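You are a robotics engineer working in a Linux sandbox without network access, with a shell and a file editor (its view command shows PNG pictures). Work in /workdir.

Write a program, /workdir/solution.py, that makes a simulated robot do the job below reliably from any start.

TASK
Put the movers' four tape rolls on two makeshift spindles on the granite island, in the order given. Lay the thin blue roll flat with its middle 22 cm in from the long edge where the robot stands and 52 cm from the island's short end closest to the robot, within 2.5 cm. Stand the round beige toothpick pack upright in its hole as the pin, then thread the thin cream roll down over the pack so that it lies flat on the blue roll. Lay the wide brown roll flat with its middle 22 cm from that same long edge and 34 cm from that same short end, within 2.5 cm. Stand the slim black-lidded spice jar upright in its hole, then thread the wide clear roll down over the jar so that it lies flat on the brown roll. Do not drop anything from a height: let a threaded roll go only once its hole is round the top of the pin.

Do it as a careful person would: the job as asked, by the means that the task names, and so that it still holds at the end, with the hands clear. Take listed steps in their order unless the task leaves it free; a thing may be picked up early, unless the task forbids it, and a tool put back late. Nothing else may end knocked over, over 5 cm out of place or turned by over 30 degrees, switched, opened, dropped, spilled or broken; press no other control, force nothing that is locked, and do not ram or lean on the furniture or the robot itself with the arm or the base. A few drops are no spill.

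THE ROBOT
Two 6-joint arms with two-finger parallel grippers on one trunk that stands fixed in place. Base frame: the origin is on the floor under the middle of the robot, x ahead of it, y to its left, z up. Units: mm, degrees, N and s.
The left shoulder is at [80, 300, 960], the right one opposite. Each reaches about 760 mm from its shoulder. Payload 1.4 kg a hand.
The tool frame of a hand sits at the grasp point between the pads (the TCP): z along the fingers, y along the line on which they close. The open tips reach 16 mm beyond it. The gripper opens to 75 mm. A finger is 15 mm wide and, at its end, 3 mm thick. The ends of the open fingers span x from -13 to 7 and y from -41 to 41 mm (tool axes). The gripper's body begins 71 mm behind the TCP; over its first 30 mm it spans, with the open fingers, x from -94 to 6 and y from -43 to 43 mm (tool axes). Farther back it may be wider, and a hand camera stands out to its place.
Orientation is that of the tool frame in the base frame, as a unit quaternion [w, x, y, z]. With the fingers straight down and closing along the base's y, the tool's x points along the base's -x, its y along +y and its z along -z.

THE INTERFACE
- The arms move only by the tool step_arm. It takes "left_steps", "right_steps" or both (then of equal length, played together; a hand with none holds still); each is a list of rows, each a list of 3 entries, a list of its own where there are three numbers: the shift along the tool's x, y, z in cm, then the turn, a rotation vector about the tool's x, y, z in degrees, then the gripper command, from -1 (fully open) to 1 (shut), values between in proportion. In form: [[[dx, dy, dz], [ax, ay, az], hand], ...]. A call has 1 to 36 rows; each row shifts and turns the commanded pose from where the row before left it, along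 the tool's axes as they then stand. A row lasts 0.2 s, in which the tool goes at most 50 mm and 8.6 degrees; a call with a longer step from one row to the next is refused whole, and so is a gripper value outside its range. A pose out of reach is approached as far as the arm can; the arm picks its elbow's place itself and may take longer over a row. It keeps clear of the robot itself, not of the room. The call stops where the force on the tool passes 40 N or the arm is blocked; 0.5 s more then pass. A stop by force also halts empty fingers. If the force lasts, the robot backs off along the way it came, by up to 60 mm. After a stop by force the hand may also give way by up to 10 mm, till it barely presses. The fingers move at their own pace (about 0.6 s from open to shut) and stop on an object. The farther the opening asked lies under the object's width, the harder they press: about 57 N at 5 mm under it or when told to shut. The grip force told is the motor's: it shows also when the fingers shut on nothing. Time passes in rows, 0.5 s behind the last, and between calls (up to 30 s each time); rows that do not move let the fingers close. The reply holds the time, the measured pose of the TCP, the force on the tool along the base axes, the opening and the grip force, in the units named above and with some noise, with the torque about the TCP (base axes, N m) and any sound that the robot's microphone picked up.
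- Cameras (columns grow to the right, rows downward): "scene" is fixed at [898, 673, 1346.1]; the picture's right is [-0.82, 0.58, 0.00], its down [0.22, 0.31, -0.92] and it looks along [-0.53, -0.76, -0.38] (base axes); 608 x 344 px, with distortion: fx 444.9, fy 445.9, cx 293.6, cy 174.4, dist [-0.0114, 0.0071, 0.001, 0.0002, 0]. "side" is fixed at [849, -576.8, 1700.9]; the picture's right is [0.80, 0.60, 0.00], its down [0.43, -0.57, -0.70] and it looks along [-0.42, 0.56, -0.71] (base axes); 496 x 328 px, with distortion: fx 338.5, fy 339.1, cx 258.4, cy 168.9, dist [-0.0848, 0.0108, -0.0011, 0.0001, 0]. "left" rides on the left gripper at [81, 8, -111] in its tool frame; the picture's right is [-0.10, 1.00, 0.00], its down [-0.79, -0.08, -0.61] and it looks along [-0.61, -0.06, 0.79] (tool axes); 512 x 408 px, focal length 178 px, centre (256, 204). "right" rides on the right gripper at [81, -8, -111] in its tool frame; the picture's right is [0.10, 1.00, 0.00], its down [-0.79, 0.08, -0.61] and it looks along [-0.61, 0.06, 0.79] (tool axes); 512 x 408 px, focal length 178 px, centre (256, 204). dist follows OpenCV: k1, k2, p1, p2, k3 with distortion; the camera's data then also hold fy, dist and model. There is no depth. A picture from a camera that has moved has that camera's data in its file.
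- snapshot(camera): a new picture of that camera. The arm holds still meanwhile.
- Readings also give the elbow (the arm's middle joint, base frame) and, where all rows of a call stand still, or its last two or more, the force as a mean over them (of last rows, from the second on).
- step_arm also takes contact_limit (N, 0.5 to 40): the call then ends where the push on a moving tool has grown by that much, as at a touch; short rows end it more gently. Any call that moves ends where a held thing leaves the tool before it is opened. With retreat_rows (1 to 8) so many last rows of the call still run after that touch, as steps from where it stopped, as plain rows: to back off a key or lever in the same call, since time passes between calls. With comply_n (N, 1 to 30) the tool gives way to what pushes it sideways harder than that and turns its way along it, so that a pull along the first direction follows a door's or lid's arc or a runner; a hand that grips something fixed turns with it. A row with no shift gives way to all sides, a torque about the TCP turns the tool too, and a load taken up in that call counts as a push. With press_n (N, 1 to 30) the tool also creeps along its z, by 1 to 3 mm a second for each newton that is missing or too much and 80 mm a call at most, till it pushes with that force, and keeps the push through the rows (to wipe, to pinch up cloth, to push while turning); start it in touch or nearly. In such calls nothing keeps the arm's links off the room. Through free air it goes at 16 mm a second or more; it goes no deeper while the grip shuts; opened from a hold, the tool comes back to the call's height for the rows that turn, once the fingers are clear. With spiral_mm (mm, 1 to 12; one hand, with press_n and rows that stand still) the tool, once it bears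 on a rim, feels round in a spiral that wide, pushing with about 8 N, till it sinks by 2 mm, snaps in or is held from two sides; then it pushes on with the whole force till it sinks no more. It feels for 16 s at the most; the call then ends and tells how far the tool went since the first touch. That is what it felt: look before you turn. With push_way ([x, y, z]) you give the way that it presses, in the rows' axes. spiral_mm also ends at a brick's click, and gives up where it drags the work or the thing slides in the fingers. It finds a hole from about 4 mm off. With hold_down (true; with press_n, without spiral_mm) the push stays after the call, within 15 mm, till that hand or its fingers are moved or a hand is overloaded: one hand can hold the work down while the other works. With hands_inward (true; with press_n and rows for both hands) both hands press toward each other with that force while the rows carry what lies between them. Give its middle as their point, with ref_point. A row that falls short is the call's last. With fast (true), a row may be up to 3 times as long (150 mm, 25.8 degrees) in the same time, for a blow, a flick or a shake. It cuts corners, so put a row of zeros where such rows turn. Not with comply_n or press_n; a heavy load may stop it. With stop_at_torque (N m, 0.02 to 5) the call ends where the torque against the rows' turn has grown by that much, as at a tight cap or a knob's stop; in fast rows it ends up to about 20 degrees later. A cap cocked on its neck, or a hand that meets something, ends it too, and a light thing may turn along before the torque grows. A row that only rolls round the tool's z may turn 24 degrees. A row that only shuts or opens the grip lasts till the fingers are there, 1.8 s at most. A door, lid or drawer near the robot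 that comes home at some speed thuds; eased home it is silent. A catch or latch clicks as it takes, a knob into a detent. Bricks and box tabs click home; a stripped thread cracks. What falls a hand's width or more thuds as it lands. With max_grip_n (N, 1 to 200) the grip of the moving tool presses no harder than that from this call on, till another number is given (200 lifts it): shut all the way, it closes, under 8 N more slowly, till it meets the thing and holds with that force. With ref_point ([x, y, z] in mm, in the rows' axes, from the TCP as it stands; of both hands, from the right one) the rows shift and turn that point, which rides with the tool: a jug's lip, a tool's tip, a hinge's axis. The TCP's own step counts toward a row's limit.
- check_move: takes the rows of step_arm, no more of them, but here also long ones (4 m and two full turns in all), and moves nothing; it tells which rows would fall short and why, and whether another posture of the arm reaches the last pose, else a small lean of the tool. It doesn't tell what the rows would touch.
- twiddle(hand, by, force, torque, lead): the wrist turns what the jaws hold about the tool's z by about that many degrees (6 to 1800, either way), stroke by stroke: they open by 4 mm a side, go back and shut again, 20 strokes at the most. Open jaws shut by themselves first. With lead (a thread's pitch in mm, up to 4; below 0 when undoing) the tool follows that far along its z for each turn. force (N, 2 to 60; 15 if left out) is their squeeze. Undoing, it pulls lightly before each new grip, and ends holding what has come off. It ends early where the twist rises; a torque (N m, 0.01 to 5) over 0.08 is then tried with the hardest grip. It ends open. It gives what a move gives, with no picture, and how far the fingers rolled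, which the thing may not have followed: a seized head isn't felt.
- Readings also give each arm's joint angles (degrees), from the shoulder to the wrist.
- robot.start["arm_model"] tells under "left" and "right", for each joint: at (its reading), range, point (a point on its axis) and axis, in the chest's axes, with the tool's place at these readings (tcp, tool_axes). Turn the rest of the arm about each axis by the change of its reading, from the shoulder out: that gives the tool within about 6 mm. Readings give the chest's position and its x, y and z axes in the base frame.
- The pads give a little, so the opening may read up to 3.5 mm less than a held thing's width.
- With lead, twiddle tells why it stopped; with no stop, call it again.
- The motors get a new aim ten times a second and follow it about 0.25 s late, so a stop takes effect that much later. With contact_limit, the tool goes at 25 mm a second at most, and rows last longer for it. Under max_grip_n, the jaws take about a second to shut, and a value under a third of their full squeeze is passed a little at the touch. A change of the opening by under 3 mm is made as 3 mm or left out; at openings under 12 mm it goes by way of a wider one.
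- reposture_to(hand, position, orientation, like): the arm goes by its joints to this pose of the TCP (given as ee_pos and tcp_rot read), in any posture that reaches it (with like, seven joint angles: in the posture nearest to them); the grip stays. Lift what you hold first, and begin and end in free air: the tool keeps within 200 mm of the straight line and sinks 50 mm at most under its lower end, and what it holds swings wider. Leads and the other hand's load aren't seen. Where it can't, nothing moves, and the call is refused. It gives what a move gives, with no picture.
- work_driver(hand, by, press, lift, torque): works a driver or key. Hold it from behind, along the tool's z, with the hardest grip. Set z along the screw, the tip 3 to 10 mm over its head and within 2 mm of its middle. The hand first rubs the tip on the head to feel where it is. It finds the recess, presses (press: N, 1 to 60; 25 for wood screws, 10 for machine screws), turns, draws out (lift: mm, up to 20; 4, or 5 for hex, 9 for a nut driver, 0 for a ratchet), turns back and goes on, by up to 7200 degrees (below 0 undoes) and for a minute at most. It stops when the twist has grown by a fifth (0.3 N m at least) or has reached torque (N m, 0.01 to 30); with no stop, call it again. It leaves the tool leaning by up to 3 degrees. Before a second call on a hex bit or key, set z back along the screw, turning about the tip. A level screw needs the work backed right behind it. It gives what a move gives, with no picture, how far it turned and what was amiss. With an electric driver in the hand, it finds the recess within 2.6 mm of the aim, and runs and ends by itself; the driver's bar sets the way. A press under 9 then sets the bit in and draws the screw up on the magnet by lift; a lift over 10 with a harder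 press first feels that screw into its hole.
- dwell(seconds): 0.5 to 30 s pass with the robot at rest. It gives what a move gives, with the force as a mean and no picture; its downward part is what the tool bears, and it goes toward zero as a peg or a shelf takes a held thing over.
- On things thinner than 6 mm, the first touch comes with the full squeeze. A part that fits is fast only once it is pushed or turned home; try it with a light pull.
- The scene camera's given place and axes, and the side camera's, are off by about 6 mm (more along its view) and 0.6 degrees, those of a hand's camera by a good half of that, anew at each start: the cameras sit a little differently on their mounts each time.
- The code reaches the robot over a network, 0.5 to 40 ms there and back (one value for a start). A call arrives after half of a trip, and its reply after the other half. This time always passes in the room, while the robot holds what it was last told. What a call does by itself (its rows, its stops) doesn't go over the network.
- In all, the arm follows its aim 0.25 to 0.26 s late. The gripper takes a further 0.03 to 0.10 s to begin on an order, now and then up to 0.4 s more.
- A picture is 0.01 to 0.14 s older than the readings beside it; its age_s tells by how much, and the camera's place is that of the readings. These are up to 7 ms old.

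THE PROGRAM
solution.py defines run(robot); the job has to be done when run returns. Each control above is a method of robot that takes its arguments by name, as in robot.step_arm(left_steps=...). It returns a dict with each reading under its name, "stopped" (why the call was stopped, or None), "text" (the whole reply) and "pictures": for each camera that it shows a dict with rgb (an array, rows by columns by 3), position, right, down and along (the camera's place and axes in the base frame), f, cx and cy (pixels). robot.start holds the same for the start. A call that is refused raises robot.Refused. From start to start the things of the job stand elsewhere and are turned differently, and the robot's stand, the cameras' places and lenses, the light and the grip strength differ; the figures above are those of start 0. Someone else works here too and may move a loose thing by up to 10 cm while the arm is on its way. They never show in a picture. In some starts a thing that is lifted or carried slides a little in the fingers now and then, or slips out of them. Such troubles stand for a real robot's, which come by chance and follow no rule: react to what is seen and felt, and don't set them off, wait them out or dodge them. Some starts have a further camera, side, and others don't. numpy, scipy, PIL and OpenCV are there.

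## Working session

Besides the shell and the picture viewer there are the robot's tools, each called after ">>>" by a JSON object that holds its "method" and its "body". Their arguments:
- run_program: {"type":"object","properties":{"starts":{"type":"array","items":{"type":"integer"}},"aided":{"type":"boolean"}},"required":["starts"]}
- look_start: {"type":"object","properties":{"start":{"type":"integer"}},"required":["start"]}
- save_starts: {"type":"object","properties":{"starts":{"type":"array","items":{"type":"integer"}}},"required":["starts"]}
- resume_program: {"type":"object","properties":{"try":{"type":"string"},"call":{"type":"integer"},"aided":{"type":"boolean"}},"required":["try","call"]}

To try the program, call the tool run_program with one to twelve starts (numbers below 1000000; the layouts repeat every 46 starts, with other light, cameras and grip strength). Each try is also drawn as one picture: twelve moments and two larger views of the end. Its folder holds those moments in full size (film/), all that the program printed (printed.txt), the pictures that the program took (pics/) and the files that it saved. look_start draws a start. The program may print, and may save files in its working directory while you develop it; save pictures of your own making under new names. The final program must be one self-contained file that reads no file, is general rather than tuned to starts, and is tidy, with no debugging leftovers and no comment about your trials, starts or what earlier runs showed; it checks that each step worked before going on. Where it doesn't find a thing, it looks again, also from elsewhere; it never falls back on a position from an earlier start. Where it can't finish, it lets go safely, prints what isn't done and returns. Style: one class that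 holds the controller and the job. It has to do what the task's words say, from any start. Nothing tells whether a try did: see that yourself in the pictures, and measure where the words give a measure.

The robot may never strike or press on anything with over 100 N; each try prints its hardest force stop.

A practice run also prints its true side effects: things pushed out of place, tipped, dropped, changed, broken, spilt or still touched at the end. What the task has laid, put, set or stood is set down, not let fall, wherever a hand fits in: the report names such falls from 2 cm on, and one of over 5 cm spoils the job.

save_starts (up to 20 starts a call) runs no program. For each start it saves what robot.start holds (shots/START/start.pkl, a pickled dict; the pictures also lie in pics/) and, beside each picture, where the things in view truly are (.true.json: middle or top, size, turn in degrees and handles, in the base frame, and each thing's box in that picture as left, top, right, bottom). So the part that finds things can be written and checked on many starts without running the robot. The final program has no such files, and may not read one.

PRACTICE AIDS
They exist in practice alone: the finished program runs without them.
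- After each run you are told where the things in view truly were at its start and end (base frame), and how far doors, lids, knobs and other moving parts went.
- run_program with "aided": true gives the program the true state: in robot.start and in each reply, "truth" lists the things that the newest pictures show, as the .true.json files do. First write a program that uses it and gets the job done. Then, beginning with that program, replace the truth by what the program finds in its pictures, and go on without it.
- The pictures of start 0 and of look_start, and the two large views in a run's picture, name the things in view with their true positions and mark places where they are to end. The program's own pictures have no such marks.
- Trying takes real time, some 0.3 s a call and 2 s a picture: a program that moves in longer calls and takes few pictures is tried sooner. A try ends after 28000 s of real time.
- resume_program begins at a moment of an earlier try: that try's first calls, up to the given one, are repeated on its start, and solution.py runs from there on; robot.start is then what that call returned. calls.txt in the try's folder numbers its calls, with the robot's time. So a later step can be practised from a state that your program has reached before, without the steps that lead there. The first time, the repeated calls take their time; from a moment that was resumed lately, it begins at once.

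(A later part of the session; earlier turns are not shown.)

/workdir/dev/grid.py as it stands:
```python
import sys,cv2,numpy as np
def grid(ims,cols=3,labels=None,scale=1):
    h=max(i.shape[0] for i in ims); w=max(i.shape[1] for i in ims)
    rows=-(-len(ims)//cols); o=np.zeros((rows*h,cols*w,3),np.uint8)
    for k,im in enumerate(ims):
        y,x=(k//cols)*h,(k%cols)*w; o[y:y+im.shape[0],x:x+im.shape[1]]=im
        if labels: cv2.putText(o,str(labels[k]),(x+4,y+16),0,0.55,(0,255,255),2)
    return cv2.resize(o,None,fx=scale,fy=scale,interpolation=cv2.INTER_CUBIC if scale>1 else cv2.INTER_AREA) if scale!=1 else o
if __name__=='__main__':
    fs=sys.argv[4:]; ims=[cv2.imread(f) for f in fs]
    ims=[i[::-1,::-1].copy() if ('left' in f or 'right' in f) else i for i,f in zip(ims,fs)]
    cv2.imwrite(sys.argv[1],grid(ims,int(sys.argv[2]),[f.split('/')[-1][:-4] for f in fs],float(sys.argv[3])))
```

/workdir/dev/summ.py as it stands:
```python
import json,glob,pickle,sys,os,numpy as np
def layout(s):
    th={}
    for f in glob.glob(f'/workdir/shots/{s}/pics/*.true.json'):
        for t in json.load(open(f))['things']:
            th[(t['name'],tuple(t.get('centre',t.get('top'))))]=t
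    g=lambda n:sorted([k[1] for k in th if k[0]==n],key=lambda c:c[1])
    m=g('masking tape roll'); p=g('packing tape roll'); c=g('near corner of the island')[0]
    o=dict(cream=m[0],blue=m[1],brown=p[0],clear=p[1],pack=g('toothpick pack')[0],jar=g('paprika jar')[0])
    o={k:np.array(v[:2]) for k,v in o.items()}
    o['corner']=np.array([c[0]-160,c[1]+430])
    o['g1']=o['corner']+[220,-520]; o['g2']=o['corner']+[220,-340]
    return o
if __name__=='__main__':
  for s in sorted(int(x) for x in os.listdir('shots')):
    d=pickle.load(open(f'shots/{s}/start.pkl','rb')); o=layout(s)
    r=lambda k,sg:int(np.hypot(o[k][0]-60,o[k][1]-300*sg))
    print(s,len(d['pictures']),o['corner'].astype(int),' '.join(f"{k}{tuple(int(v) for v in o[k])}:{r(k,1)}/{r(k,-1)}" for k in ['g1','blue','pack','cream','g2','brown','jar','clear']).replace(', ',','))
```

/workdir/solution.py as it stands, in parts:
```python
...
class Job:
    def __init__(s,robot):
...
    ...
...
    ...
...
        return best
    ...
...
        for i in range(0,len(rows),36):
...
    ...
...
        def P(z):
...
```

View /workdir/view/a.png

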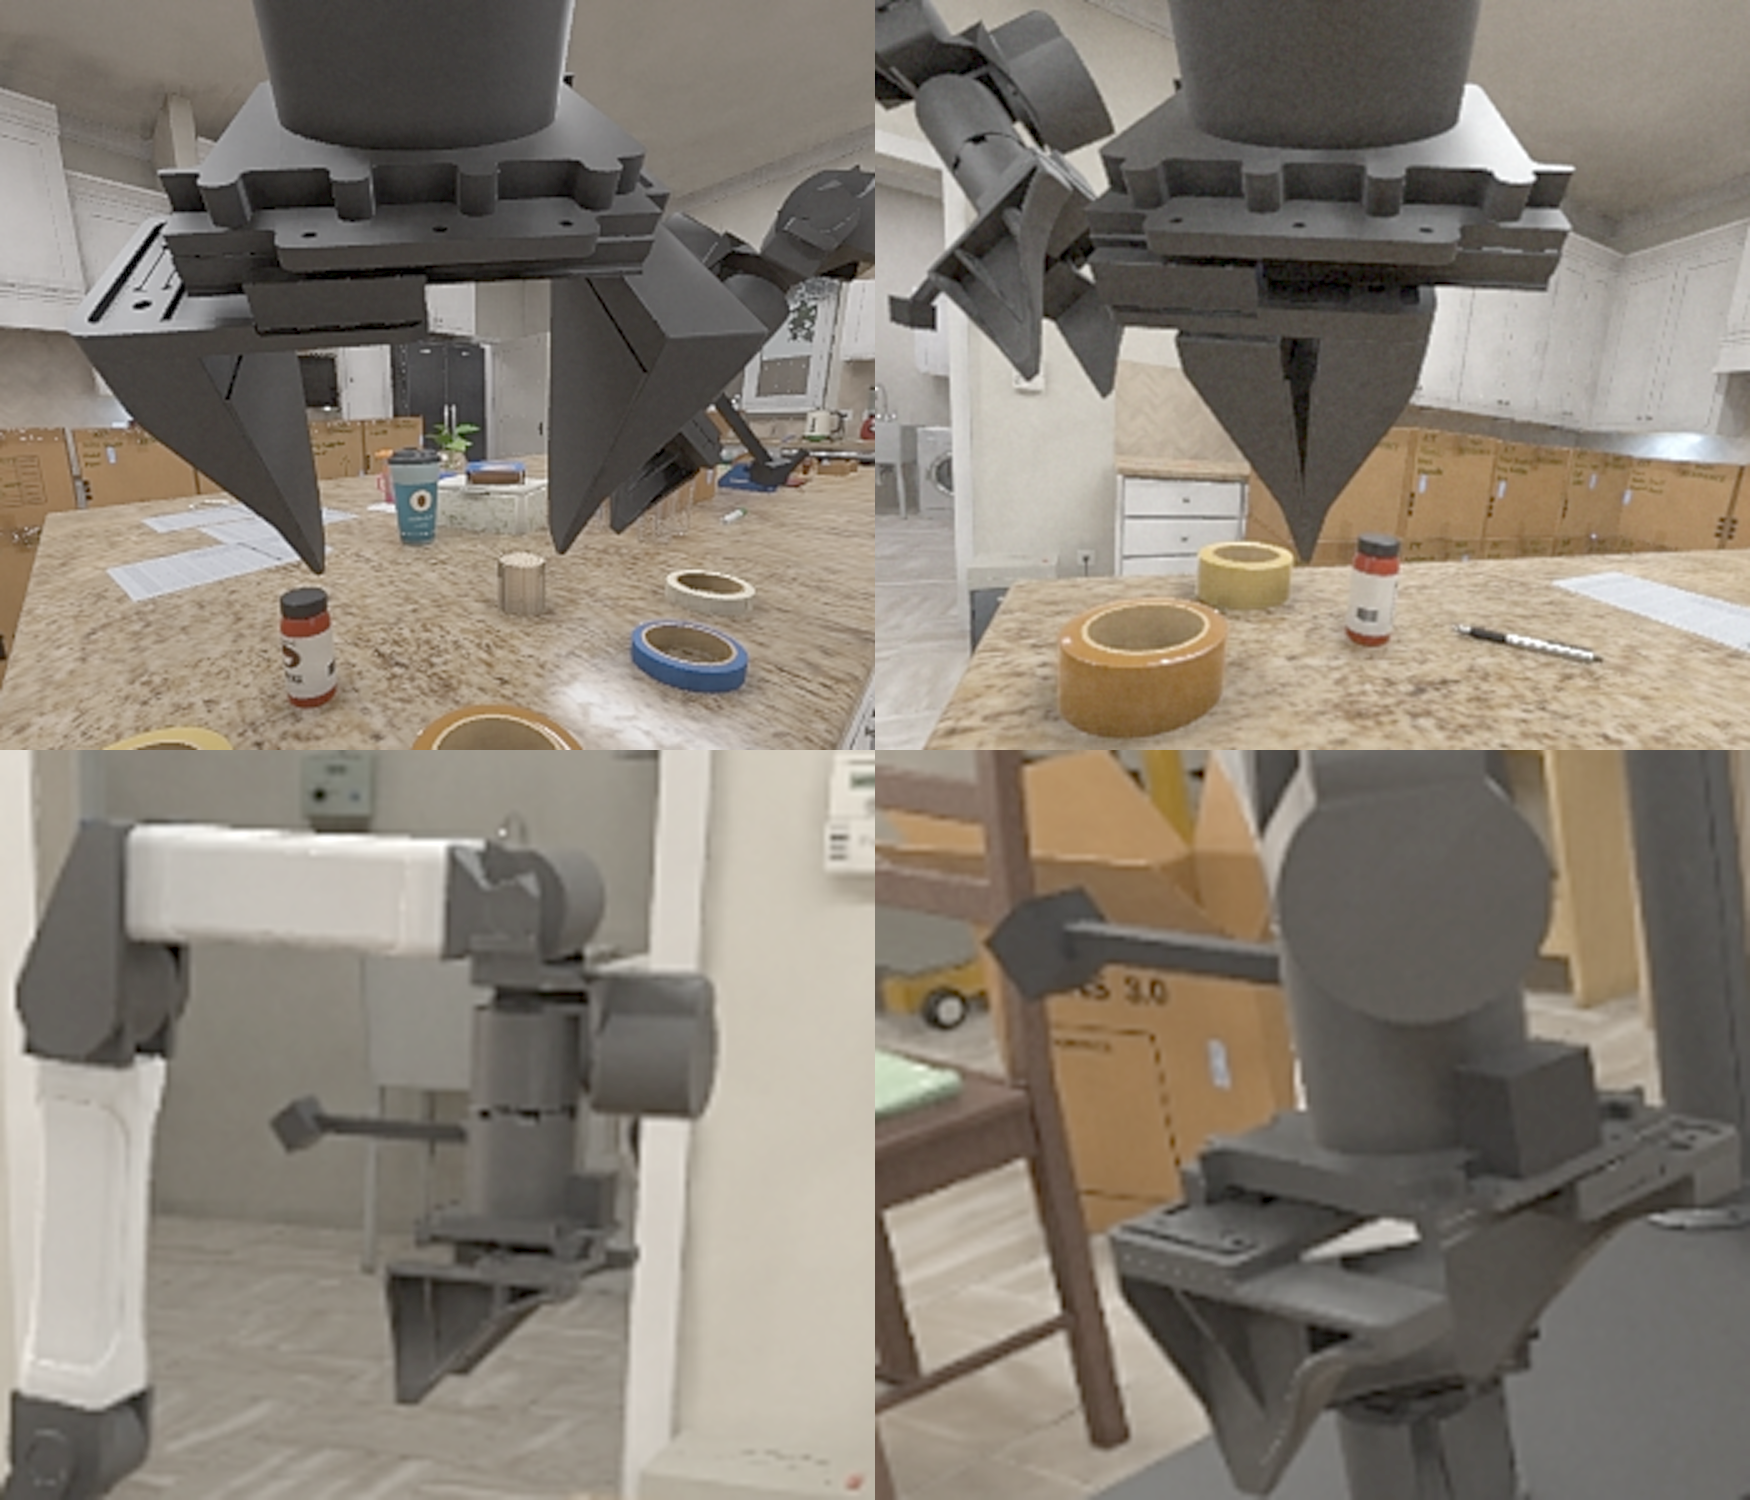

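```bash
cd /workdir; cat > dev/aided.py <<'E'
import numpy as np, pickle, itertools
from types import SimpleNamespace as Box
from scipy.spatial.transform import Rotation
TOP=914.
SHAPES={'blue':(50,38,24),'cream':(50,38,24),'brown':(54,38,48),'clear':(54,38,48),'pack':(30,0,66),'jar':(22,0,100)}
UP=np.array([0,0,1.])
def frame(p,R=np.eye(3)):
    T=np.eye(4); T[:3,:3]=R; T[:3,3]=p; return T
def shifted(T,d):
    T=T.copy(); T[...,:3,3]+=d; return T
def turn(v): return Rotation.from_rotvec(v,degrees=True).as_matrix()
def tool_axes(h,t): return turn([0,0,h])@turn([0,180-t,0])
def between(A,B,step=20,ang=5):
    v=Rotation.from_matrix(A[:3,:3].T@B[:3,:3]).as_rotvec(degrees=True); d=B[:3,3]-A[:3,3]
    n=max(1,int(np.ceil(max(np.linalg.norm(d)/step,np.linalg.norm(v)/ang)-1e-9)))
    s=np.arange(1,n+1)[:,None]/n; T=np.tile(np.eye(4),(n,1,1))
    T[:,:3,:3]=A[:3,:3]@turn(s*v); T[:,:3,3]=A[:3,3]+s*d
    return T
class Job:
    def __init__(s,robot):
        s.robot=robot; s.now=robot.start; s.log=[]
        s.arms={h:s.geometry(robot.start['arm_model'][h],np.array(robot.start['chest position'])) for h in ('left','right')}
        s.aim={h:s.read(h) for h in s.arms}; s.jaw={h:75. for h in s.arms}; s.held={h:None for h in s.arms}
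        s.where={}; s.tag='start'; s.keep(robot.start)
    def keep(s,r):
        d={k:v for k,v in {**s.now,**r}.items() if k!='pictures'}; d['pictures']={c:dict(p) for c,p in r.get('pictures',{}).items()}
        d['tag']=s.tag; d['where']={k:v.copy() for k,v in s.where.items()}; d['held']=dict(s.held); d['aim']=dict(s.aim); s.log.append(d)
    def geometry(s,m,chest):
        P=np.array(m['point'])+chest; A=np.array(m['axis']); u=np.cross(A[1],UP)
        C=P[6]+A[6]*((P[5]-P[6])@A[6])
        flat=[complex((p-P[0])@u,p[2]) for p in (P[1],P[3],P[4],C)]
        J=[1,3,4]
        return Box(base=P[0,:2],shoulder=flat[0],links=np.diff(flat),wrist=np.array(m['tool_axes'])@(C-chest-m['tcp']),at=np.array(m['at'])[J],range=np.array(m['range'])[J])
    def read(s,h):
        w,x,y,z=s.now[h+'_tcp_rot']; return frame(s.now[h+'_ee_pos'],Rotation.from_quat([x,y,z,w]).as_matrix())
    def reach(s,h,T):
        a=s.arms[h]; C=T[...,:3,3]+T[...,:3,:3]@a.wrist; d=C[...,:2]-a.base; r=np.linalg.norm(d,axis=-1); u=d/r[...,None]
        flat=lambda v:(v[...,:2]*u).sum(-1)+1j*v[...,2]
        e=flat(T[...,:3,2]); side=np.degrees(np.arccos(np.minimum(abs(e),1))); e=e/abs(e)
        L=abs(a.links); w=r+1j*C[...,2]-L[2]*e-a.shoulder; D=np.minimum(abs(w),L[0]+L[1]-1e-6)
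        upper=w/abs(w)*np.exp(1j*np.arccos(np.clip((L[0]**2+D*D-L[1]**2)/(2*L[0]*D),-1,1)))
        fore=w/abs(w)*D-L[0]*upper
        q=a.at-np.diff(np.degrees(np.angle(np.stack([upper,fore,e],-1)/a.links)),prepend=0)
        roll=np.degrees(abs(np.arctan2((flat(T[...,:3,1])/e).imag,-(flat(T[...,:3,0])/e).imag)))
        free=np.minimum(np.minimum(q-a.range[:,0],a.range[:,1]-q).min(-1),np.minimum(85-side,115-roll))
        return np.minimum(L[0]+L[1]-abs(w),3*free)
    def spheres(s,h,jaw):
        sg=1 if h=='left' else -1
        f=[(-1,2,11,6),(-3,3,-2,10),(-8,6,-20,15),(-16,12,-40,22),(-16,14,-62,24),(-55,10,-62,24)]
        return np.array([(x,k*(jaw/2+y),z,r) for x,y,z,r in f for k in (1,-1)]+[(x,y,-88,30) for x in (-20,-68) for y in (-22,22)]
            +[(-44,0,-130,35),(-44,0,-170,42),(-44,0,-240,45),(20,4*sg,-122,10),(45,6*sg,-122,10),(65,7*sg,-122,10),(88,8*sg,-120,17)],float)
    def clearance(s,T,sph,skip=(),table=True):
        P=np.einsum('...ij,kj->...ki',T[...,:3,:3],sph[:,:3])+T[...,None,:3,3]
        best=np.full(T.shape[:-2],1e3)
        for n,c in s.where.items():
            if n in skip: continue
            R,_,H=SHAPES[n]; dr=np.linalg.norm(P[...,:2]-c[:2],axis=-1)-R; dz=P[...,2]-c[2]-H
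            d=np.hypot(np.maximum(dr,0),np.maximum(dz,0))+np.minimum(np.maximum(dr,dz),0)-sph[:,3]
            best=np.minimum(best,d.min(-1))
        if table: best=np.minimum(best,(P[...,2]-sph[:,3]-TOP+6).min(-1))
        return best
    def load(s,name,G):
        R,_,H=SHAPES[name]; a=np.linspace(0,2*np.pi,12,endpoint=False)
        P=np.array([(np.cos(t)*(R-8),np.sin(t)*(R-8),z,1) for t in a for z in (10,H-10)])@np.linalg.inv(G).T
        P[:,3]=10; return P
    def grasp(s,name,heading,tilt,side):
        R,hole,H=SHAPES[name]; A=tool_axes(0,tilt)
        if hole:
            depth=15 if H<30 else 18
            tip=np.array([depth*np.tan(np.radians(tilt))*0.35,side*((R+hole)/2-1.5),H-depth])
            p=tip-A@[3,0,16]
        else: p=np.array([0,0,H-(14 if name=='pack' else 12)])
        return frame([0,0,0],turn([0,0,heading]))@frame(p,A)
    def radial(s,h,p):
        d=p[:2]-s.arms[h].base; return np.degrees(np.arctan2(d[1],d[0]))
    def plan(s,name,goal,rise,host):
        R,hole,H=SHAPES[name]; best=None; c=s.where[name]; jaw=46 if hole else 75
        for h in s.arms:
            for side in ((1,-1) if hole else (0,)):
                for tilt in range(20,96,3):
                    ends=[]
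                    for at,ups,skip,w in ((c,(0,35) if hole else (0,8),(name,),jaw),(goal,(0,rise),(name,)+host,22 if hole else 2*R+10)):
                        offs=np.arange(-50,51,10.); hd=s.radial(h,at)+offs
                        G=np.array([shifted(s.grasp(name,x,tilt,side),at) for x in hd]); T=np.stack([shifted(G,u*UP) for u in ups])
                        re=s.reach(h,T).min(0); cl=s.clearance(T,s.spheres(h,w),skip).min(0)
                        cost=abs(offs)*.05+np.maximum(20-re,0)**2*.05+np.maximum(25-cl,0)**2*.04+1e3*(re<1)+1e3*(cl<3)
                        k=np.argmin(cost); ends.append((cost[k],hd[k],re[k],cl[k]))
                    cost=ends[0][0]+ends[1][0]+tilt*.2+np.maximum(tilt-50,0)**2*.02*bool(hole)
                    if best is None or cost<best.cost: best=Box(cost=cost,hand=h,side=side,tilt=tilt,pick=ends[0][1],put=ends[1][1],ends=np.round(ends,1).tolist(),jaw=jaw)
        return best
    def route(s,h,B,skip=()):
        A=s.aim[h]; sph=s.spheres(h,s.jaw[h])
        if s.held[h]: sph=np.vstack([sph,s.load(*s.held[h])]); skip=tuple(skip)+(s.held[h][0],)
        def lifts(T):
            d=T[:2,3]-s.arms[h].base; u=np.append(d/np.linalg.norm(d),0)
            return [T]+[shifted(T,z*UP-b*u) for z,b in ((30,0),(60,0),(100,0),(30,30),(60,40),(100,60),(60,90),(110,110),(150,150))]
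        best=(1e9,None)
        need=np.minimum(25,s.clearance(np.array([A,B]),sph,skip,False))
        for a,b in itertools.product(lifts(A),lifts(B)):
            T=np.concatenate([between(A,a),between(a,b),between(b,B)])
            da=np.linalg.norm(T[:,:3,3]-A[:3,3],axis=1); db=np.linalg.norm(T[:,:3,3]-B[:3,3],axis=1)
            want=np.minimum(30,np.minimum(need[0]+.4*da,need[1]+.4*db))
            cost=len(T)+3*np.maximum(want-s.clearance(T,sph,skip),0).max()+50*np.maximum(1-s.reach(h,T),0).max()
            if cost<best[0]: best=(cost,[a,b,B],len(T))
        if best[0]-best[2]>15: print('  tight route',best[0]-best[2])
        return best[1]
    def move(s,h,poses,step=30,rest=0,**kw):
        rows=[]; A=s.aim[h]; g=1-2*s.jaw[h]/75
        for B in poses:
            for T in between(A,B,step,7):
                D=np.linalg.inv(A)@T; rows.append([(D[:3,3]/10).tolist(),Rotation.from_matrix(D[:3,:3]).as_rotvec(degrees=True).tolist(),g]); A=T
        rows+=[[[0,0,0],[0,0,0],g]]*rest
        for i in range(0,len(rows),36):
            s.now=s.robot.step_arm(**{h+'_steps':rows[i:i+36]},**kw)
            short=[k for k in s.now if 'out of reach' in k]
            if s.now['stopped'] or short:
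                print('  STOP',s.now['stopped'],[s.now[k] for k in short]); s.aim[h]=s.read(h); s.keep(s.now); return False
        s.aim[h]=A; s.keep(s.now); return True
    def settle(s,h,T,step=12,tol=1.5):
        s.move(h,[T],step)
        for i in range(4):
            e=T[:3,3]-s.read(h)[:3,3]
            if abs(e).max()<tol: break
            A=shifted(s.aim[h],e*np.array([1,1,.8]))
            if s.reach(h,A)<0 or np.linalg.norm(A[:3,3]-T[:3,3])>18: break
            s.move(h,[A],step)
        print('  settle',s.tag,i,(T[:3,3]-s.read(h)[:3,3]).round(1),'cmd',(s.aim[h]-T)[:3,3].round(1),'F',s.now[h+'_ft_force'],'w',s.now[h+'_grip_width'])
    def grip(s,h,w,**kw):
        s.jaw[h]=w; s.move(h,[s.aim[h]],rest=3,**kw); print('  grip',s.now[h+'_grip_width'],s.now[h+'_finger_force'])
    def look(s,cam,tag=None):
        if tag: s.tag=tag
        r=s.robot.snapshot(camera=cam); s.keep(r); s.truth(r)
    def truth(s,r):
        for t in r['truth']:
            c=np.array(t.get('centre',[0,0,0.]))
            cand={'masking tape roll':['cream','blue'],'packing tape roll':['brown','clear'],'toothpick pack':['pack'],'paprika jar':['jar']}.get(t['name'])
            if t['name'].startswith('near corner'): s.corner=np.array(t['top'])+[-160,430,0]
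            if not cand: continue
            if all(k in s.where for k in cand):
                def guess(k):
                    for h in s.arms:
                        if s.held[h] and s.held[h][0]==k: return (s.read(h)@np.linalg.inv(s.held[h][1]))[:3,3]
                    return s.where[k]
                n=min(cand,key=lambda k:np.linalg.norm(guess(k)+[0,0,SHAPES[k][2]/2]-c))
            else:
                same=sorted([x['centre'][1] for x in r['truth'] if x['name']==t['name']]); n=cand[same.index(c[1])]
            s.where[n]=c-[0,0,SHAPES[n][2]/2]; s.tilts=getattr(s,'tilts',{}); s.tilts[n]=t['tilt']
    def park(s,h):
        sg=1 if h=='left' else -1
        s.move(h,s.route(h,frame([330,sg*400,1080],tool_axes(-sg*15,25))))
    def carry(s,name,goal,rise,host,drop=0):
        R,hole,H=SHAPES[name]
        p=s.plan(name,goal,rise,host); print(name,p); h=p.hand
        for o in s.arms:
            if o!=h and s.aim[o][0,3]>340: s.park(o)
        fwd=turn([0,0,p.pick])[:,0]
        G=lambda: shifted(s.grasp(name,p.pick,p.tilt,p.side),s.where[name])
        s.jaw[h]=p.jaw
        s.move(h,s.route(h,shifted(G(),[0,0,75]-50*fwd if hole else [0,0,70]-110*fwd))); s.look(h,name+' far')
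        s.settle(h,shifted(G(),[0,0,35] if hole else [0,0,15]-55*fwd),25); s.look(h,name+' near')
        s.settle(h,G()); s.look(h,name+' at')
        s.grip(h,0,max_grip_n=30 if name=='pack' else 200); s.look(h,name+' shut')
        s.held[h]=(name,shifted(s.read(h),-s.where[name]))
        s.move(h,[shifted(s.aim[h],[0,0,35]-fwd*(0 if hole else 30))],12); s.look(h,name+' lifted')
        rel=s.read(h)[:3,:3].T@(s.where[name]-s.read(h)[:3,3]); print('  in hand',rel.round(1),'expected',np.linalg.inv(s.held[h][1])[:3,3].round(1),'tilt',s.tilts[name],'w',s.now[h+'_grip_width'])
        A=tool_axes(p.put,p.tilt)
        if host: goal=np.append(s.where[host[-1]][:2],goal[2])
        def P(z):
            rel=s.read(h)[:3,:3].T@(s.where[name]-s.read(h)[:3,3])
            bias=p.side*turn([0,0,p.put])[:,1]*(3 if host else 0)
            return frame(goal+z*UP+bias-A@rel,A)
        s.move(h,s.route(h,P(rise+8)),20); s.look(h,name+' over')
        s.settle(h,P(rise)); s.look(h,name+' aligned'); s.look('scene'); print('  over',(s.where[name]-goal).round(1),s.tilts[name])
        s.settle(h,P(drop)); s.look(h,name+' down'); print('  down',(s.where[name]-goal).round(1),s.tilts[name])
        w=s.now[h+'_grip_width']
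        s.grip(h,min(75,w+(7 if hole and host else 14))); s.held[h]=None; s.look(h,name+' open'); print('  open',(s.where[name]-goal).round(1),s.tilts[name])
        s.move(h,[shifted(s.aim[h],[0,0,35]-(0 if hole else 35)*turn([0,0,p.put])[:,0])],12); 
        s.move(h,[shifted(s.aim[h],[0,0,25]-50*turn([0,0,p.put])[:,0])],20); s.look(h,name+' done'); print('  done',(s.where[name]-goal).round(1),s.tilts[name])
    def run(s):
        s.truth(s.robot.start)
        for h in s.arms:
            T=s.aim[h]
            if T[2,3]<1000: s.move(h,[shifted(T,[0,0,1020-T[2,3]])])
            s.park(h)
        for c in s.robot.start['pictures']: s.look(c,'survey')
        g1=s.corner+[220,-520,0]; g2=s.corner+[220,-340,0]
        s.carry('blue',g1,20,())
        s.carry('pack',g1,24+14,('blue',))
        s.carry('cream',g1+24*UP,42+12,('blue','pack'),drop=17)
        s.carry('brown',g2,20,())
        s.carry('jar',g2,48+14,('brown',))
        s.carry('clear',g2+48*UP,52+12,('brown','jar'))
        for h in s.arms: s.park(h)
        for c in s.robot.start['pictures']: s.look(c,'end')
def run(robot):
    j=Job(robot)
    try: j.run()
    finally: pickle.dump(j.log,open('log.pkl','wb'))
E
cp dev/aided.py solution.py; cd dev; cat > t2.py <<'E'
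from aided import *
from summ import layout
import time
for st in range(34):
    d=pickle.load(open(f'/workdir/shots/{st}/start.pkl','rb')); j=Job(Box(start=d)); o=layout(st)
    j.where={k:np.append(o[k],TOP) for k in SHAPES}; g1=np.append(o['g1'],TOP); g2=np.append(o['g2'],TOP); out=[]; t=time.time()
    for n,g,r,host in (('blue',g1,20,()),('pack',g1,38,('blue',)),('cream',g1+24*UP,54,('blue','pack')),('brown',g2,20,()),('jar',g2,62,('brown',)),('clear',g2+48*UP,64,('brown','jar'))):
        p=j.plan(n,g,r,host); j.where[n]=g; out.append(f"{n}:{p.hand[0]}{p.tilt} {p.cost:.0f} r{min(e[2] for e in p.ends):.0f} c{min(e[3] for e in p.ends):.0f}")
    print(st,' | '.join(out),round(time.time()-t,1))
E
python3 t2.py
```

```text
0 blue:r32 14 r18 c15 | pack:r56 11 r22 c33 | cream:r38 12 r22 c15 | brown:l26 6 r22 c36 | jar:l50 10 r18 c33 | clear:l38 8 r19 c36 0.7
1 blue:r26 13 r27 c15 | pack:r47 9 r24 c30 | cream:r32 10 r22 c15 | brown:l35 7 r21 c36 | jar:l50 10 r20 c61 | clear:l47 9 r22 c36 0.7
2 blue:r32 14 r18 c15 | pack:r59 12 r22 c26 | cream:r38 12 r22 c15 | brown:l26 6 r22 c36 | jar:l62 18 r16 c15 | clear:l38 8 r19 c27 0.7
3 blue:r20 12 r20 c15 | pack:r44 9 r28 c36 | cream:r26 10 r20 c15 | brown:r38 8 r19 c36 | jar:l65 14 r23 c28 | clear:l56 12 r18 c25 0.7
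4 blue:r47 17 r22 c15 | pack:r59 12 r22 c22 | cream:r50 15 r16 c15 | brown:l35 7 r24 c27 | jar:l68 18 r15 c17 | clear:l47 9 r25 c36 0.7
5 blue:r32 14 r19 c15 | pack:r47 9 r24 c42 | cream:r38 12 r22 c15 | brown:l26 6 r22 c36 | jar:l62 17 r22 c15 | clear:l38 8 r19 c34 0.7
6 blue:r38 15 r23 c15 | pack:r53 11 r17 c43 | cream:r44 13 r22 c15 | brown:l38 8 r19 c36 | jar:l74 16 r20 c26 | clear:l50 10 r22 c36 0.7
7 blue:r38 15 r23 c15 | pack:r59 12 r19 c27 | cream:r44 13 r22 c15 | brown:l38 8 r19 c36 | jar:l83 1111 r-14 c4 | clear:l50 10 r22 c36 0.7
8 blue:r32 14 r18 c15 | pack:r50 10 r20 c38 | cream:r38 12 r22 c15 | brown:l26 6 r23 c36 | jar:l56 16 r14 c17 | clear:l38 8 r19 c36 0.7
9 blue:r32 14 r18 c15 | pack:r47 9 r26 c43 | cream:r38 12 r22 c15 | brown:l26 6 r22 c36 | jar:l53 11 r24 c25 | clear:l38 8 r19 c36 0.7
10 blue:r41 16 r18 c15 | pack:r56 11 r18 c32 | cream:r47 13 r18 c15 | brown:l35 8 r20 c36 | jar:l62 14 r17 c22 | clear:l47 10 r22 c36 0.7
11 blue:r32 14 r18 c15 | pack:r59 12 r21 c27 | cream:r38 12 r22 c15 | brown:l26 6 r22 c36 | jar:l53 11 r20 c31 | clear:l38 8 r19 c28 0.7
12 blue:r32 14 r22 c15 | pack:r59 13 r27 c24 | cream:r38 11 r19 c15 | brown:l47 10 r20 c36 | jar:l74 15 r19 c26 | clear:l56 16 r13 c25 0.6
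13 blue:r29 13 r24 c15 | pack:r47 9 r22 c40 | cream:r35 11 r21 c15 | brown:l29 6 r20 c34 | jar:l50 10 r23 c55 | clear:l41 9 r19 c36 0.7
14 blue:r32 14 r22 c15 | pack:r56 13 r17 c28 | cream:r38 11 r19 c15 | brown:r47 9 r22 c36 | jar:l83 57 r10 c4 | clear:l56 16 r12 c25 0.6
15 blue:r29 13 r18 c15 | pack:r53 15 r20 c15 | cream:r35 11 r21 c15 | brown:r38 8 r19 c36 | jar:l83 1128 r-19 c4 | clear:r65 1055 r5 c-1 0.6
16 blue:r20 12 r20 c15 | pack:r41 9 r17 c44 | cream:r32 11 r20 c15 | brown:r32 7 r21 c36 | jar:l80 45 r4 c11 | clear:l56 12 r18 c25 0.7
17 blue:r38 15 r23 c15 | pack:r62 20 r10 c19 | cream:r44 13 r22 c15 | brown:l38 8 r19 c36 | jar:l83 1149 r-24 c4 | clear:l50 10 r22 c36 0.7
18 blue:r35 14 r24 c15 | pack:r62 15 r18 c20 | cream:r41 12 r22 c15 | brown:l44 9 r21 c36 | jar:l74 18 r14 c26 | clear:l53 11 r19 c33 0.7
19 blue:r26 13 r27 c15 | pack:r47 9 r29 c35 | cream:r32 10 r22 c15 | brown:l35 7 r21 c36 | jar:l53 11 r26 c25 | clear:l47 9 r22 c36 0.7
20 blue:l44 16 r19 c15 | pack:r62 18 r14 c18 | cream:r50 15 r16 c15 | brown:l35 7 r24 c31 | jar:l77 38 r13 c5 | clear:l47 9 r25 c36 0.7
21 blue:l41 16 r21 c15 | pack:r50 11 r16 c28 | cream:r50 14 r23 c15 | brown:l23 5 r22 c36 | jar:l50 10 r20 c47 | clear:l38 8 r29 c36 0.6
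22 blue:r41 16 r18 c15 | pack:r62 15 r22 c20 | cream:r47 13 r18 c15 | brown:l35 8 r20 c36 | jar:l53 11 r20 c44 | clear:l47 10 r22 c36 0.7
23 blue:r20 12 r22 c15 | pack:r50 11 r20 c21 | cream:r38 12 r21 c15 | brown:r26 5 r21 c36 | jar:l83 1103 r-12 c4 | clear:r56 12 r21 c25 0.6
24 blue:r35 14 r24 c15 | pack:r62 15 r23 c20 | cream:r41 12 r20 c15 | brown:l44 9 r21 c36 | jar:l77 33 r5 c15 | clear:l53 11 r19 c33 0.6
25 blue:r32 14 r18 c15 | pack:r56 12 r16 c24 | cream:r38 12 r22 c15 | brown:l26 6 r22 c36 | jar:l50 10 r23 c50 | clear:l38 8 r19 c36 0.6
26 blue:r32 14 r18 c15 | pack:r59 14 r14 c21 | cream:r38 12 r22 c15 | brown:l26 6 r22 c26 | jar:l53 11 r29 c25 | clear:l38 8 r19 c36 0.6
27 blue:r41 16 r18 c15 | pack:r62 16 r16 c20 | cream:r47 13 r17 c15 | brown:l35 8 r20 c36 | jar:l65 13 r25 c32 | clear:l47 10 r21 c36 0.6
28 blue:r29 13 r25 c15 | pack:r44 9 r22 c45 | cream:r35 11 r21 c15 | brown:l29 6 r20 c30 | jar:l53 11 r22 c32 | clear:l41 9 r19 c36 0.6
29 blue:r32 14 r19 c15 | pack:r47 9 r28 c28 | cream:r38 12 r22 c15 | brown:l26 6 r22 c36 | jar:l53 11 r22 c33 | clear:l38 8 r19 c36 0.7
30 blue:r26 13 r27 c15 | pack:r56 11 r20 c35 | cream:r38 11 r25 c15 | brown:l35 7 r21 c28 | jar:l71 15 r20 c26 | clear:l47 9 r22 c36 0.7
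31 blue:r26 13 r27 c15 | pack:r47 9 r26 c32 | cream:r32 10 r22 c15 | brown:l35 7 r21 c36 | jar:l47 9 r25 c37 | clear:l47 9 r22 c36 0.7
32 blue:r32 14 r18 c15 | pack:r59 12 r27 c26 | cream:r38 12 r22 c15 | brown:l26 6 r22 c36 | jar:l53 11 r28 c26 | clear:l38 8 r19 c36 0.7
33 blue:r41 16 r18 c15 | pack:r65 34 r8 c12 | cream:r47 13 r17 c15 | brown:l35 8 r20 c36 | jar:l80 37 r10 c11 | clear:l47 10 r21 c36 0.7
```

>>> {"method": "run_program", "body": {"starts": [0,4], "aided": true}}

```text
start 0: the program ran to its end; ended at 156 s after 194 calls; force stops 0; side effects: none; picture: runs/006_start0/film.png
truly, at the start (base frame, mm): masking tape roll middle [392.0, -105.0, 926.0], turned -57.0 degrees; near corner of the island top [490.0, 50.0, 914.0], turned -90.0 degrees; toothpick pack middle [685.0, -110.0, 947.0], turned -90.0 degrees; masking tape roll middle [606.0, -233.0, 926.0], turned 87.0 degrees; packing tape roll middle [398.0, 236.0, 938.0], turned 177.0 degrees; paprika jar middle [640.0, 101.0, 964.0], turned -4.0 degrees; packing tape roll middle [597.0, 298.0, 938.0], turned -87.0 degrees; cutlery top drawer middle [549.0, 140.0, 769.0], slid to 0.0 (shut 0.0, open 430.0); toddler drawer middle [547.0, -560.0, 768.0], slid to 0.0 (shut 0.0, open 430.0); drinking glass middle [670.0, -450.0, 969.0], turned -90.0 degrees
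truly, at the end (base frame, mm): masking tape roll middle [550.0, -39.0, 926.0], turned -55.0 degrees; near corner of the island top [490.0, 50.0, 914.0], turned -90.0 degrees; toothpick pack middle [549.0, -40.0, 947.0], turned -78.0 degrees; masking tape roll middle [546.0, -37.0, 950.0], turned 115.0 degrees; packing tape roll middle [540.0, 145.0, 938.0], turned -176.0 degrees; paprika jar middle [545.0, 144.0, 964.0], turned -3.0 degrees; packing tape roll middle [545.0, 146.0, 986.0], turned -96.0 degrees; drinking glass middle [670.0, -450.0, 969.0], turned -90.0 degrees; drinking glass middle [680.0, -550.0, 969.0], turned -90.0 degrees; toddler drawer middle [547.0, -560.0, 768.0], slid to 0.0 (shut 0.0, open 430.0)
truly, parts that move: cutlery top drawer slides from 0 (shut) to 430 (open) mm: 0 at the start, 0 to 0 on the way, 0 at the end; toddler drawer slides from 0 (shut) to 430 (open) mm: 0 at the start, 0 to 0 on the way, 0 at the end; cutlery second drawer slides from 0 (shut) to 430 (open) mm: 0 at the start, 0 to 0 on the way, 0 at the end; wipes tub lid turns from 0 (shut) to 110 (open) degrees: -0 at the start, -0 to -0 on the way, -0 at the end
ream over 3 [0.  0.4 1.5] cmd [1.6 1.2 3.8] F [-3.9, -2.6, -4.4] w 14.0
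  over [-3.  2. 52.] 1
  settle cream aligned 1 [-0.2  0.7 -1.2] cmd [2.3 1.2 9.1] F [-5.0, -3.4, -3.5] w 14.0
  down [-2.  3. 19.] 2
  grip 20.8 0.1
  open [-3.  2.  0.] 0
  done [-3.  2.  0.] 0
brown namespace(cost=np.float64(5.7), hand='left', side=1, tilt=26, pick=np.float64(-10.71179528707155), put=np.float64(-8.07977791469418), ends=[[0.0, -10.7, 108.2, 36.2], [0.5, -8.1, 22.5, 36.2]], jaw=46)
  settle brown far 1 [-0.3  0.2 -0.8] cmd [ 1.2 -0.7 -2.3] F [-0.5, 0.4, 1.6] w 46.0
  settle brown near 1 [-0.8 -0.  -1.2] cmd [-0.2 -0.  -2.7] F [0.4, 0.8, 1.8] w 46.0
  grip 18.4 56.4
  in hand [ 17.2 -44.2  42.5] expected [ 17.2 -44.2  41.4] tilt 2 w 18.4
  settle brown over 1 [ 1.  -0.3  0.8] cmd [ 3.4 -3.6  4.2] F [-13.6, 3.7, -7.8] w 18.4
  over [-2.  0. 19.] 2
  settle brown aligned 0 [-0.1 -0.5 -1.1] cmd [0. 0. 0.] F [8.4, -2.6, 4.8] w 18.4
  down [-1.  0.  1.] 1
  grip 32.4 0.0
  open [-1.  1.  0.] 0
  done [-1.  1.  0.] 0
jar namespace(cost=np.float64(10.141479119577546), hand='left', side=0, tilt=50, pick=np.float64(-18.934496951695223), put=np.float64(-18.07977791469418), ends=[[0.1, -18.9, 18.3, 32.7], [0.0, -18.1, 68.2, 81.7]], jaw=75)
  settle jar far 3 [0.7 0.2 4.2] cmd [-0.7 -1.8  4. ] F [-1.5, 0.8, -3.7] w 74.4
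  settle jar near 2 [-0.2  0.4  0.9] cmd [ 0.6 -1.5 -8.3] F [7.1, -2.8, 4.0] w 74.4
  grip 41.6 56.6
  in hand [66.3  1.  57. ] expected [67.7  1.8 54.5] tilt 2 w 41.6
  settle jar over 3 [ 0.1 -0.2 -2.1] cmd [ 4.7 -2.5  8.7] F [-0.8, 0.6, 0.2] w 41.6
  over [-3.  3. 65.] 2
  settle jar aligned 1 [-0.8 -0.4 -0.4] cmd [-4.3  0.5 -0.3] F [4.6, -0.9, 0.2] w 41.6
  down [0. 1. 0.] 1
  grip 55.6 0.1
  open [1. 1. 0.] 0
  done [1. 1. 0.] 0
clear namespace(cost=np.float64(8.126966254230883), hand='left', side=1, tilt=38, pick=np.float64(-0.2027971804585986), put=np.float64(-8.07977791469418), ends=[[0.0, -0.2, 41.7, 36.4], [0.5, -8.1, 19.3, 84.4]], jaw=46)
  settle clear far 3 [0.2 0.4 3.8] cmd [-1.8 -1.1  1.6] F [2.3, 0.0, 0.4] w 45.6
  settle clear near 3 [ 0.2  0.3 -0.6] cmd [-0.3 -0.6  5.5] F [4.8, 0.4, 1.6] w 45.6
  grip 20.0 57.2
  in hand [ 25.9 -41.7  37.1] expected [ 26.6 -41.4  37.2] tilt 1 w 20.0
  settle clear over 3 [ 0.5 -0.2 -6.4] cmd [ 3.5 -0.2 12.1] F [-4.2, 0.3, -4.0] w 20.0
  over [-2.  2. 70.] 1
  settle clear aligned 0 [-0.6  1.3 -0.4] cmd [0. 0. 0.] F [1.4, -1.0, 1.5] w 20.0
  down [0. 2. 0.] 0
  grip 26.8 0.2
  open [0. 2. 0.] 0
  done [0. 2. 0.] 0

start 4: the program ran to its end; ended at 171 s after 203 calls; force stops 0; side effects: none; picture: runs/006_start4/film.png
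truly, at the start (base frame, mm): masking tape roll middle [567.0, -89.0, 926.0], turned 99.0 degrees; near corner of the island top [540.0, 100.0, 914.0], turned -90.0 degrees; toothpick pack middle [700.0, -117.0, 947.0], turned -90.0 degrees; masking tape roll middle [620.0, -227.0, 926.0], turned -90.0 degrees; packing tape roll middle [482.0, 207.0, 938.0], turned 91.0 degrees; paprika jar middle [714.0, 109.0, 964.0], turned -24.0 degrees; packing tape roll middle [626.0, 341.0, 938.0], turned 80.0 degrees; cutlery top drawer middle [599.0, 190.0, 769.0], slid to 0.0 (shut 0.0, open 430.0); toddler drawer middle [597.0, -510.0, 768.0], slid to 0.0 (shut 0.0, open 430.0); drinking glass middle [720.0, -400.0, 969.0], turned -90.0 degrees
truly, at the end (base frame, mm): masking tape roll middle [600.0, 11.0, 926.0], turned 104.0 degrees; near corner of the island top [540.0, 100.0, 914.0], turned -90.0 degrees; toothpick pack middle [600.0, 9.0, 947.0], turned -75.0 degrees; masking tape roll middle [596.0, 13.0, 950.0], turned -65.0 degrees; packing tape roll middle [599.0, 190.0, 938.0], turned 90.0 degrees; paprika jar middle [595.0, 191.0, 964.0], turned -39.0 degrees; packing tape roll middle [595.0, 193.0, 986.0], turned 62.0 degrees; drinking glass middle [720.0, -400.0, 969.0], turned -90.0 degrees; toddler drawer middle [597.0, -510.0, 768.0], slid to 0.0 (shut 0.0, open 430.0); drinking glass middle [730.0, -500.0, 969.0], turned -90.0 degrees
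truly, parts that move: cutlery top drawer slides from 0 (shut) to 430 (open) mm: 0 at the start, 0 to 0 on the way, 0 at the end; toddler drawer slides from 0 (shut) to 430 (open) mm: 0 at the start, 0 to 0 on the way, 0 at the end; cutlery second drawer slides from 0 (shut) to 430 (open) mm: 0 at the start, 0 to 0 on the way, 0 at the end; wipes tub lid turns from 0 (shut) to 110 (open) degrees: -0 at the start, -0 to -0 on the way, -0 at the end
  settle cream over 3 [ 0.7  0.7 17. ] cmd [1.2 2.8 2.7] F [10.2, 7.4, 2.6] w 14.8
  over [-4.  3. 35.] 4
  settle cream aligned 2 [ 1.2  0.6 -0.3] cmd [2.6 1.3 4. ] F [3.5, 3.4, 1.3] w 14.8
  down [-5.  2. 18.] 2
  grip 21.8 0.0
  open [-4.  2.  0.] 0
  done [-4.  2.  0.] 0
brown namespace(cost=np.float64(7.0), hand='left', side=1, tilt=35, pick=np.float64(-12.412338420418168), put=np.float64(-11.501570076868067), ends=[[0.0, -12.4, 113.5, 36.4], [0.0, -11.5, 24.0, 26.7]], jaw=46)
  settle brown far 3 [-1.5  1.4 -0.4] cmd [ 0.2 -2.2  0.1] F [1.5, 0.8, -0.1] w 46.0
  settle brown near 3 [1.  0.1 2.2] cmd [ 0.7  0.5 -1.4] F [-2.5, -0.1, -1.5] w 46.0
  grip 19.1 51.1
  in hand [ 22.8 -43.   35.3] expected [ 23.1 -44.7  35. ] tilt 2 w 19.0
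  settle brown over 2 [ 0.2 -0.1 -1.4] cmd [ 4.  -1.2  3.9] F [2.1, 0.4, 0.5] w 19.0
  over [-2.  0. 21.] 2
  settle brown aligned 0 [ 0.1  0.5 -1. ] cmd [0. 0. 0.] F [11.4, -0.7, 3.9] w 19.0
  down [-1.  0.  1.] 1
  grip 32.9 0.0
  open [-1.  0.  0.] 0
  done [-1.  0.  0.] 0
jar namespace(cost=np.float64(18.532601630873756), hand='left', side=0, tilt=68, pick=np.float64(3.730041215656019), put=np.float64(-11.501570076868067), ends=[[4.9, 3.7, 15.2, 16.7], [0.0, -11.5, 115.5, 40.4]], jaw=75)
  settle jar far 3 [-0.7 -0.5  4.3] cmd [ 0.7  2.8 -3.7] F [10.2, -4.6, 2.1] w 74.9
  settle jar near 3 [0.5 0.  9.5] cmd [ 0.4  0.9 -7.9] F [4.4, -1.5, 1.5] w 74.9
  grip 43.0 51.0
  in hand [71.9  1.4 34. ] expected [72.3 -0.1 30.4] tilt 3 w 43.0
  settle jar over 2 [-1.4 -0.3  0. ] cmd [ 6.1  0.4 13.7] F [-6.7, 1.0, -3.3] w 43.0
  over [-3.  1. 62.] 2
  settle jar aligned 0 [ 1.2 -0.   1.1] cmd [0. 0. 0.] F [0.7, -1.0, 2.0] w 43.0
  down [-3.  1.  0.] 0
  grip 57.0 0.0
  open [-4.  1.  0.] 0
  done [-4.  1.  0.] 0
clear namespace(cost=np.float64(9.4), hand='left', side=1, tilt=47, pick=np.float64(4.152503180202869), put=np.float64(-11.501570076868067), ends=[[0.0, 4.2, 54.7, 36.3], [0.0, -11.5, 25.1, 84.3]], jaw=46)
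  settle clear far 0 [ 1.5  1.3 -1.4] cmd [0. 0. 0.] F [-9.6, -0.8, -2.8] w 46.0
  settle clear near 1 [ 0.1 -0.3 -0.1] cmd [-1.7 -0.  -7.7] F [2.5, 0.1, 1.8] w 46.0
  grip 18.6 51.6
  in hand [ 30.1 -44.1  30.1] expected [ 29.9 -43.3  29.4] tilt 3 w 18.6
  settle clear over 2 [0.2 0.6 0.7] cmd [ 4.2 -3.6  9. ] F [0.0, 0.8, -0.3] w 18.6
  over [-2.  3. 64.] 3
  settle clear aligned 2 [-0.7  0.4 -1.2] cmd [-5.8 -0.9 -0.9] F [8.6, -1.0, 4.6] w 18.6
  down [1. 2. 1.] 1
  grip 25.6 0.1
  open [0. 2. 0.] 0
  done [0. 2. 0.] 0
```

```bash
cd /workdir; head -42 runs/006_start4/printed.txt | cut -c1-130; cat > dev/showlog.py <<'E'
import sys,pickle,cv2,numpy as np
from grid import grid
log=pickle.load(open(f'/workdir/runs/{sys.argv[1]}/log.pkl','rb')); pats=sys.argv[4].split(',')
ims=[];lab=[]
for i,d in enumerate(log):
    for c,p in d['pictures'].items():
        if any(x in d['tag']+' '+c for x in pats) and (c in('left','right') or 'scene' in sys.argv[4]):
            im=p['rgb'][:,:,::-1]; ims.append(im[::-1,::-1][90:,60:-60].copy() if c in('left','right') else im.copy()); lab.append(f"{i} {d['tag']}")
cv2.imwrite('/workdir/view/a.png',grid(ims,int(sys.argv[2]),lab,float(sys.argv[3])))
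E
cd dev; python3 showlog.py 006_start4 5 0.95 near,at,lifted,aligned,down
```

```text
blue namespace(cost=np.float64(16.872349236487498), hand='right', side=1, tilt=47, pick=np.float64(22.601410134321487), put=np.flo
  settle blue far 1 [-1.2  0.4  0. ] cmd [ 5.5 -0.1 -1.5] F [-6.3, -3.0, -1.5] w 46.0
  settle blue near 2 [ 0.1 -0.9 -0.1] cmd [ 0.2 -0.8 -6.7] F [0.3, -0.7, 1.9] w 46.0
  grip 14.4 51.3
  in hand [ 13.6 -41.3  15.7] expected [ 13.7 -41.7  14.5] tilt 3 w 14.4
  settle blue over 1 [0.2 0.7 1.2] cmd [1.9 2.  0.6] F [-8.4, -6.5, -2.4] w 14.3
  over [-1.  0. 19.] 2
  settle blue aligned 3 [-0.9 -0.8 -3.1] cmd [-4.9 -3.  -8.6] F [8.0, 4.3, 3.5] w 14.3
  down [1. 1. 3.] 3
  grip 28.3 0.1
  open [1. 1. 0.] 0
  done [0. 1. 0.] 0
pack namespace(cost=np.float64(12.184232230475018), hand='right', side=0, tilt=59, pick=np.float64(15.96312757818582), put=np.floa
  settle pack far 3 [1.3 0.2 5.8] cmd [ 0.8 -1.1  4. ] F [4.0, 0.7, -3.0] w 74.8
  settle pack near 3 [ 0.1  0.1 -1.2] cmd [ 0.9 -1.3 -0.7] F [-6.6, -1.8, -0.9] w 74.8
  grip 58.6 28.8
  in hand [48.2  3.  28.7] expected [48.   2.  28.4] tilt 1 w 58.6
  settle pack over 2 [ 0.4 -0.1  0.3] cmd [ 0.3  2.6 12.5] F [-1.9, -1.6, -2.1] w 58.6
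  over [-2. -1. 38.] 2
  settle pack aligned 1 [-0.9 -0.6 -0. ] cmd [-2.1 -1.8 -0.2] F [6.1, 4.0, 0.7] w 58.6
  down [0. 0. 0.] 1
  grip 72.6 0.0
  open [0. 0. 0.] 0
  done [0. 0. 0.] 0
cream namespace(cost=np.float64(15.062790685697106), hand='right', side=1, tilt=50, pick=np.float64(7.435781160660955), put=np.flo
  settle cream far 3 [-1.2  0.7  0.4] cmd [ 1.4 -1.2 -1.5] F [3.0, 1.0, 1.5] w 45.6
  settle cream near 3 [1.  0.  2.4] cmd [-0.8  0.2 -2.7] F [-7.3, -2.6, -1.4] w 45.6
  grip 14.9 51.8
  in hand [ 13.6 -39.9  14. ] expected [ 13.8 -40.9  12.7] tilt 3 w 14.9
  settle cream over 3 [ 0.7  0.7 17. ] cmd [1.2 2.8 2.7] F [10.2, 7.4, 2.6] w 14.8
  over [-4.  3. 35.] 4
  settle cream aligned 2 [ 1.2  0.6 -0.3] cmd [2.6 1.3 4. ] F [3.5, 3.4, 1.3] w 14.8
  down [-5.  2. 18.] 2
  grip 21.8 0.0
  open [-4.  2.  0.] 0
  done [-4.  2.  0.] 0
brown namespace(cost=np.float64(7.0), hand='left', side=1, tilt=35, pick=np.float64(-12.412338420418168), put=np.float64(-11.50157
  settle brown far 3 [-1.5  1.4 -0.4] cmd [ 0.2 -2.2  0.1] F [1.5, 0.8, -0.1] w 46.0
  settle brown near 3 [1.  0.1 2.2] cmd [ 0.7  0.5 -1.4] F [-2.5, -0.1, -1.5] w 46.0
  grip 19.1 51.1
  in hand [ 22.8 -43.   35.3] expected [ 23.1 -44.7  35. ] tilt 2 w 19.0
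  settle brown over 2 [ 0.2 -0.1 -1.4] cmd [ 4.  -1.2  3.9] F [2.1, 0.4, 0.5] w 19.0
```

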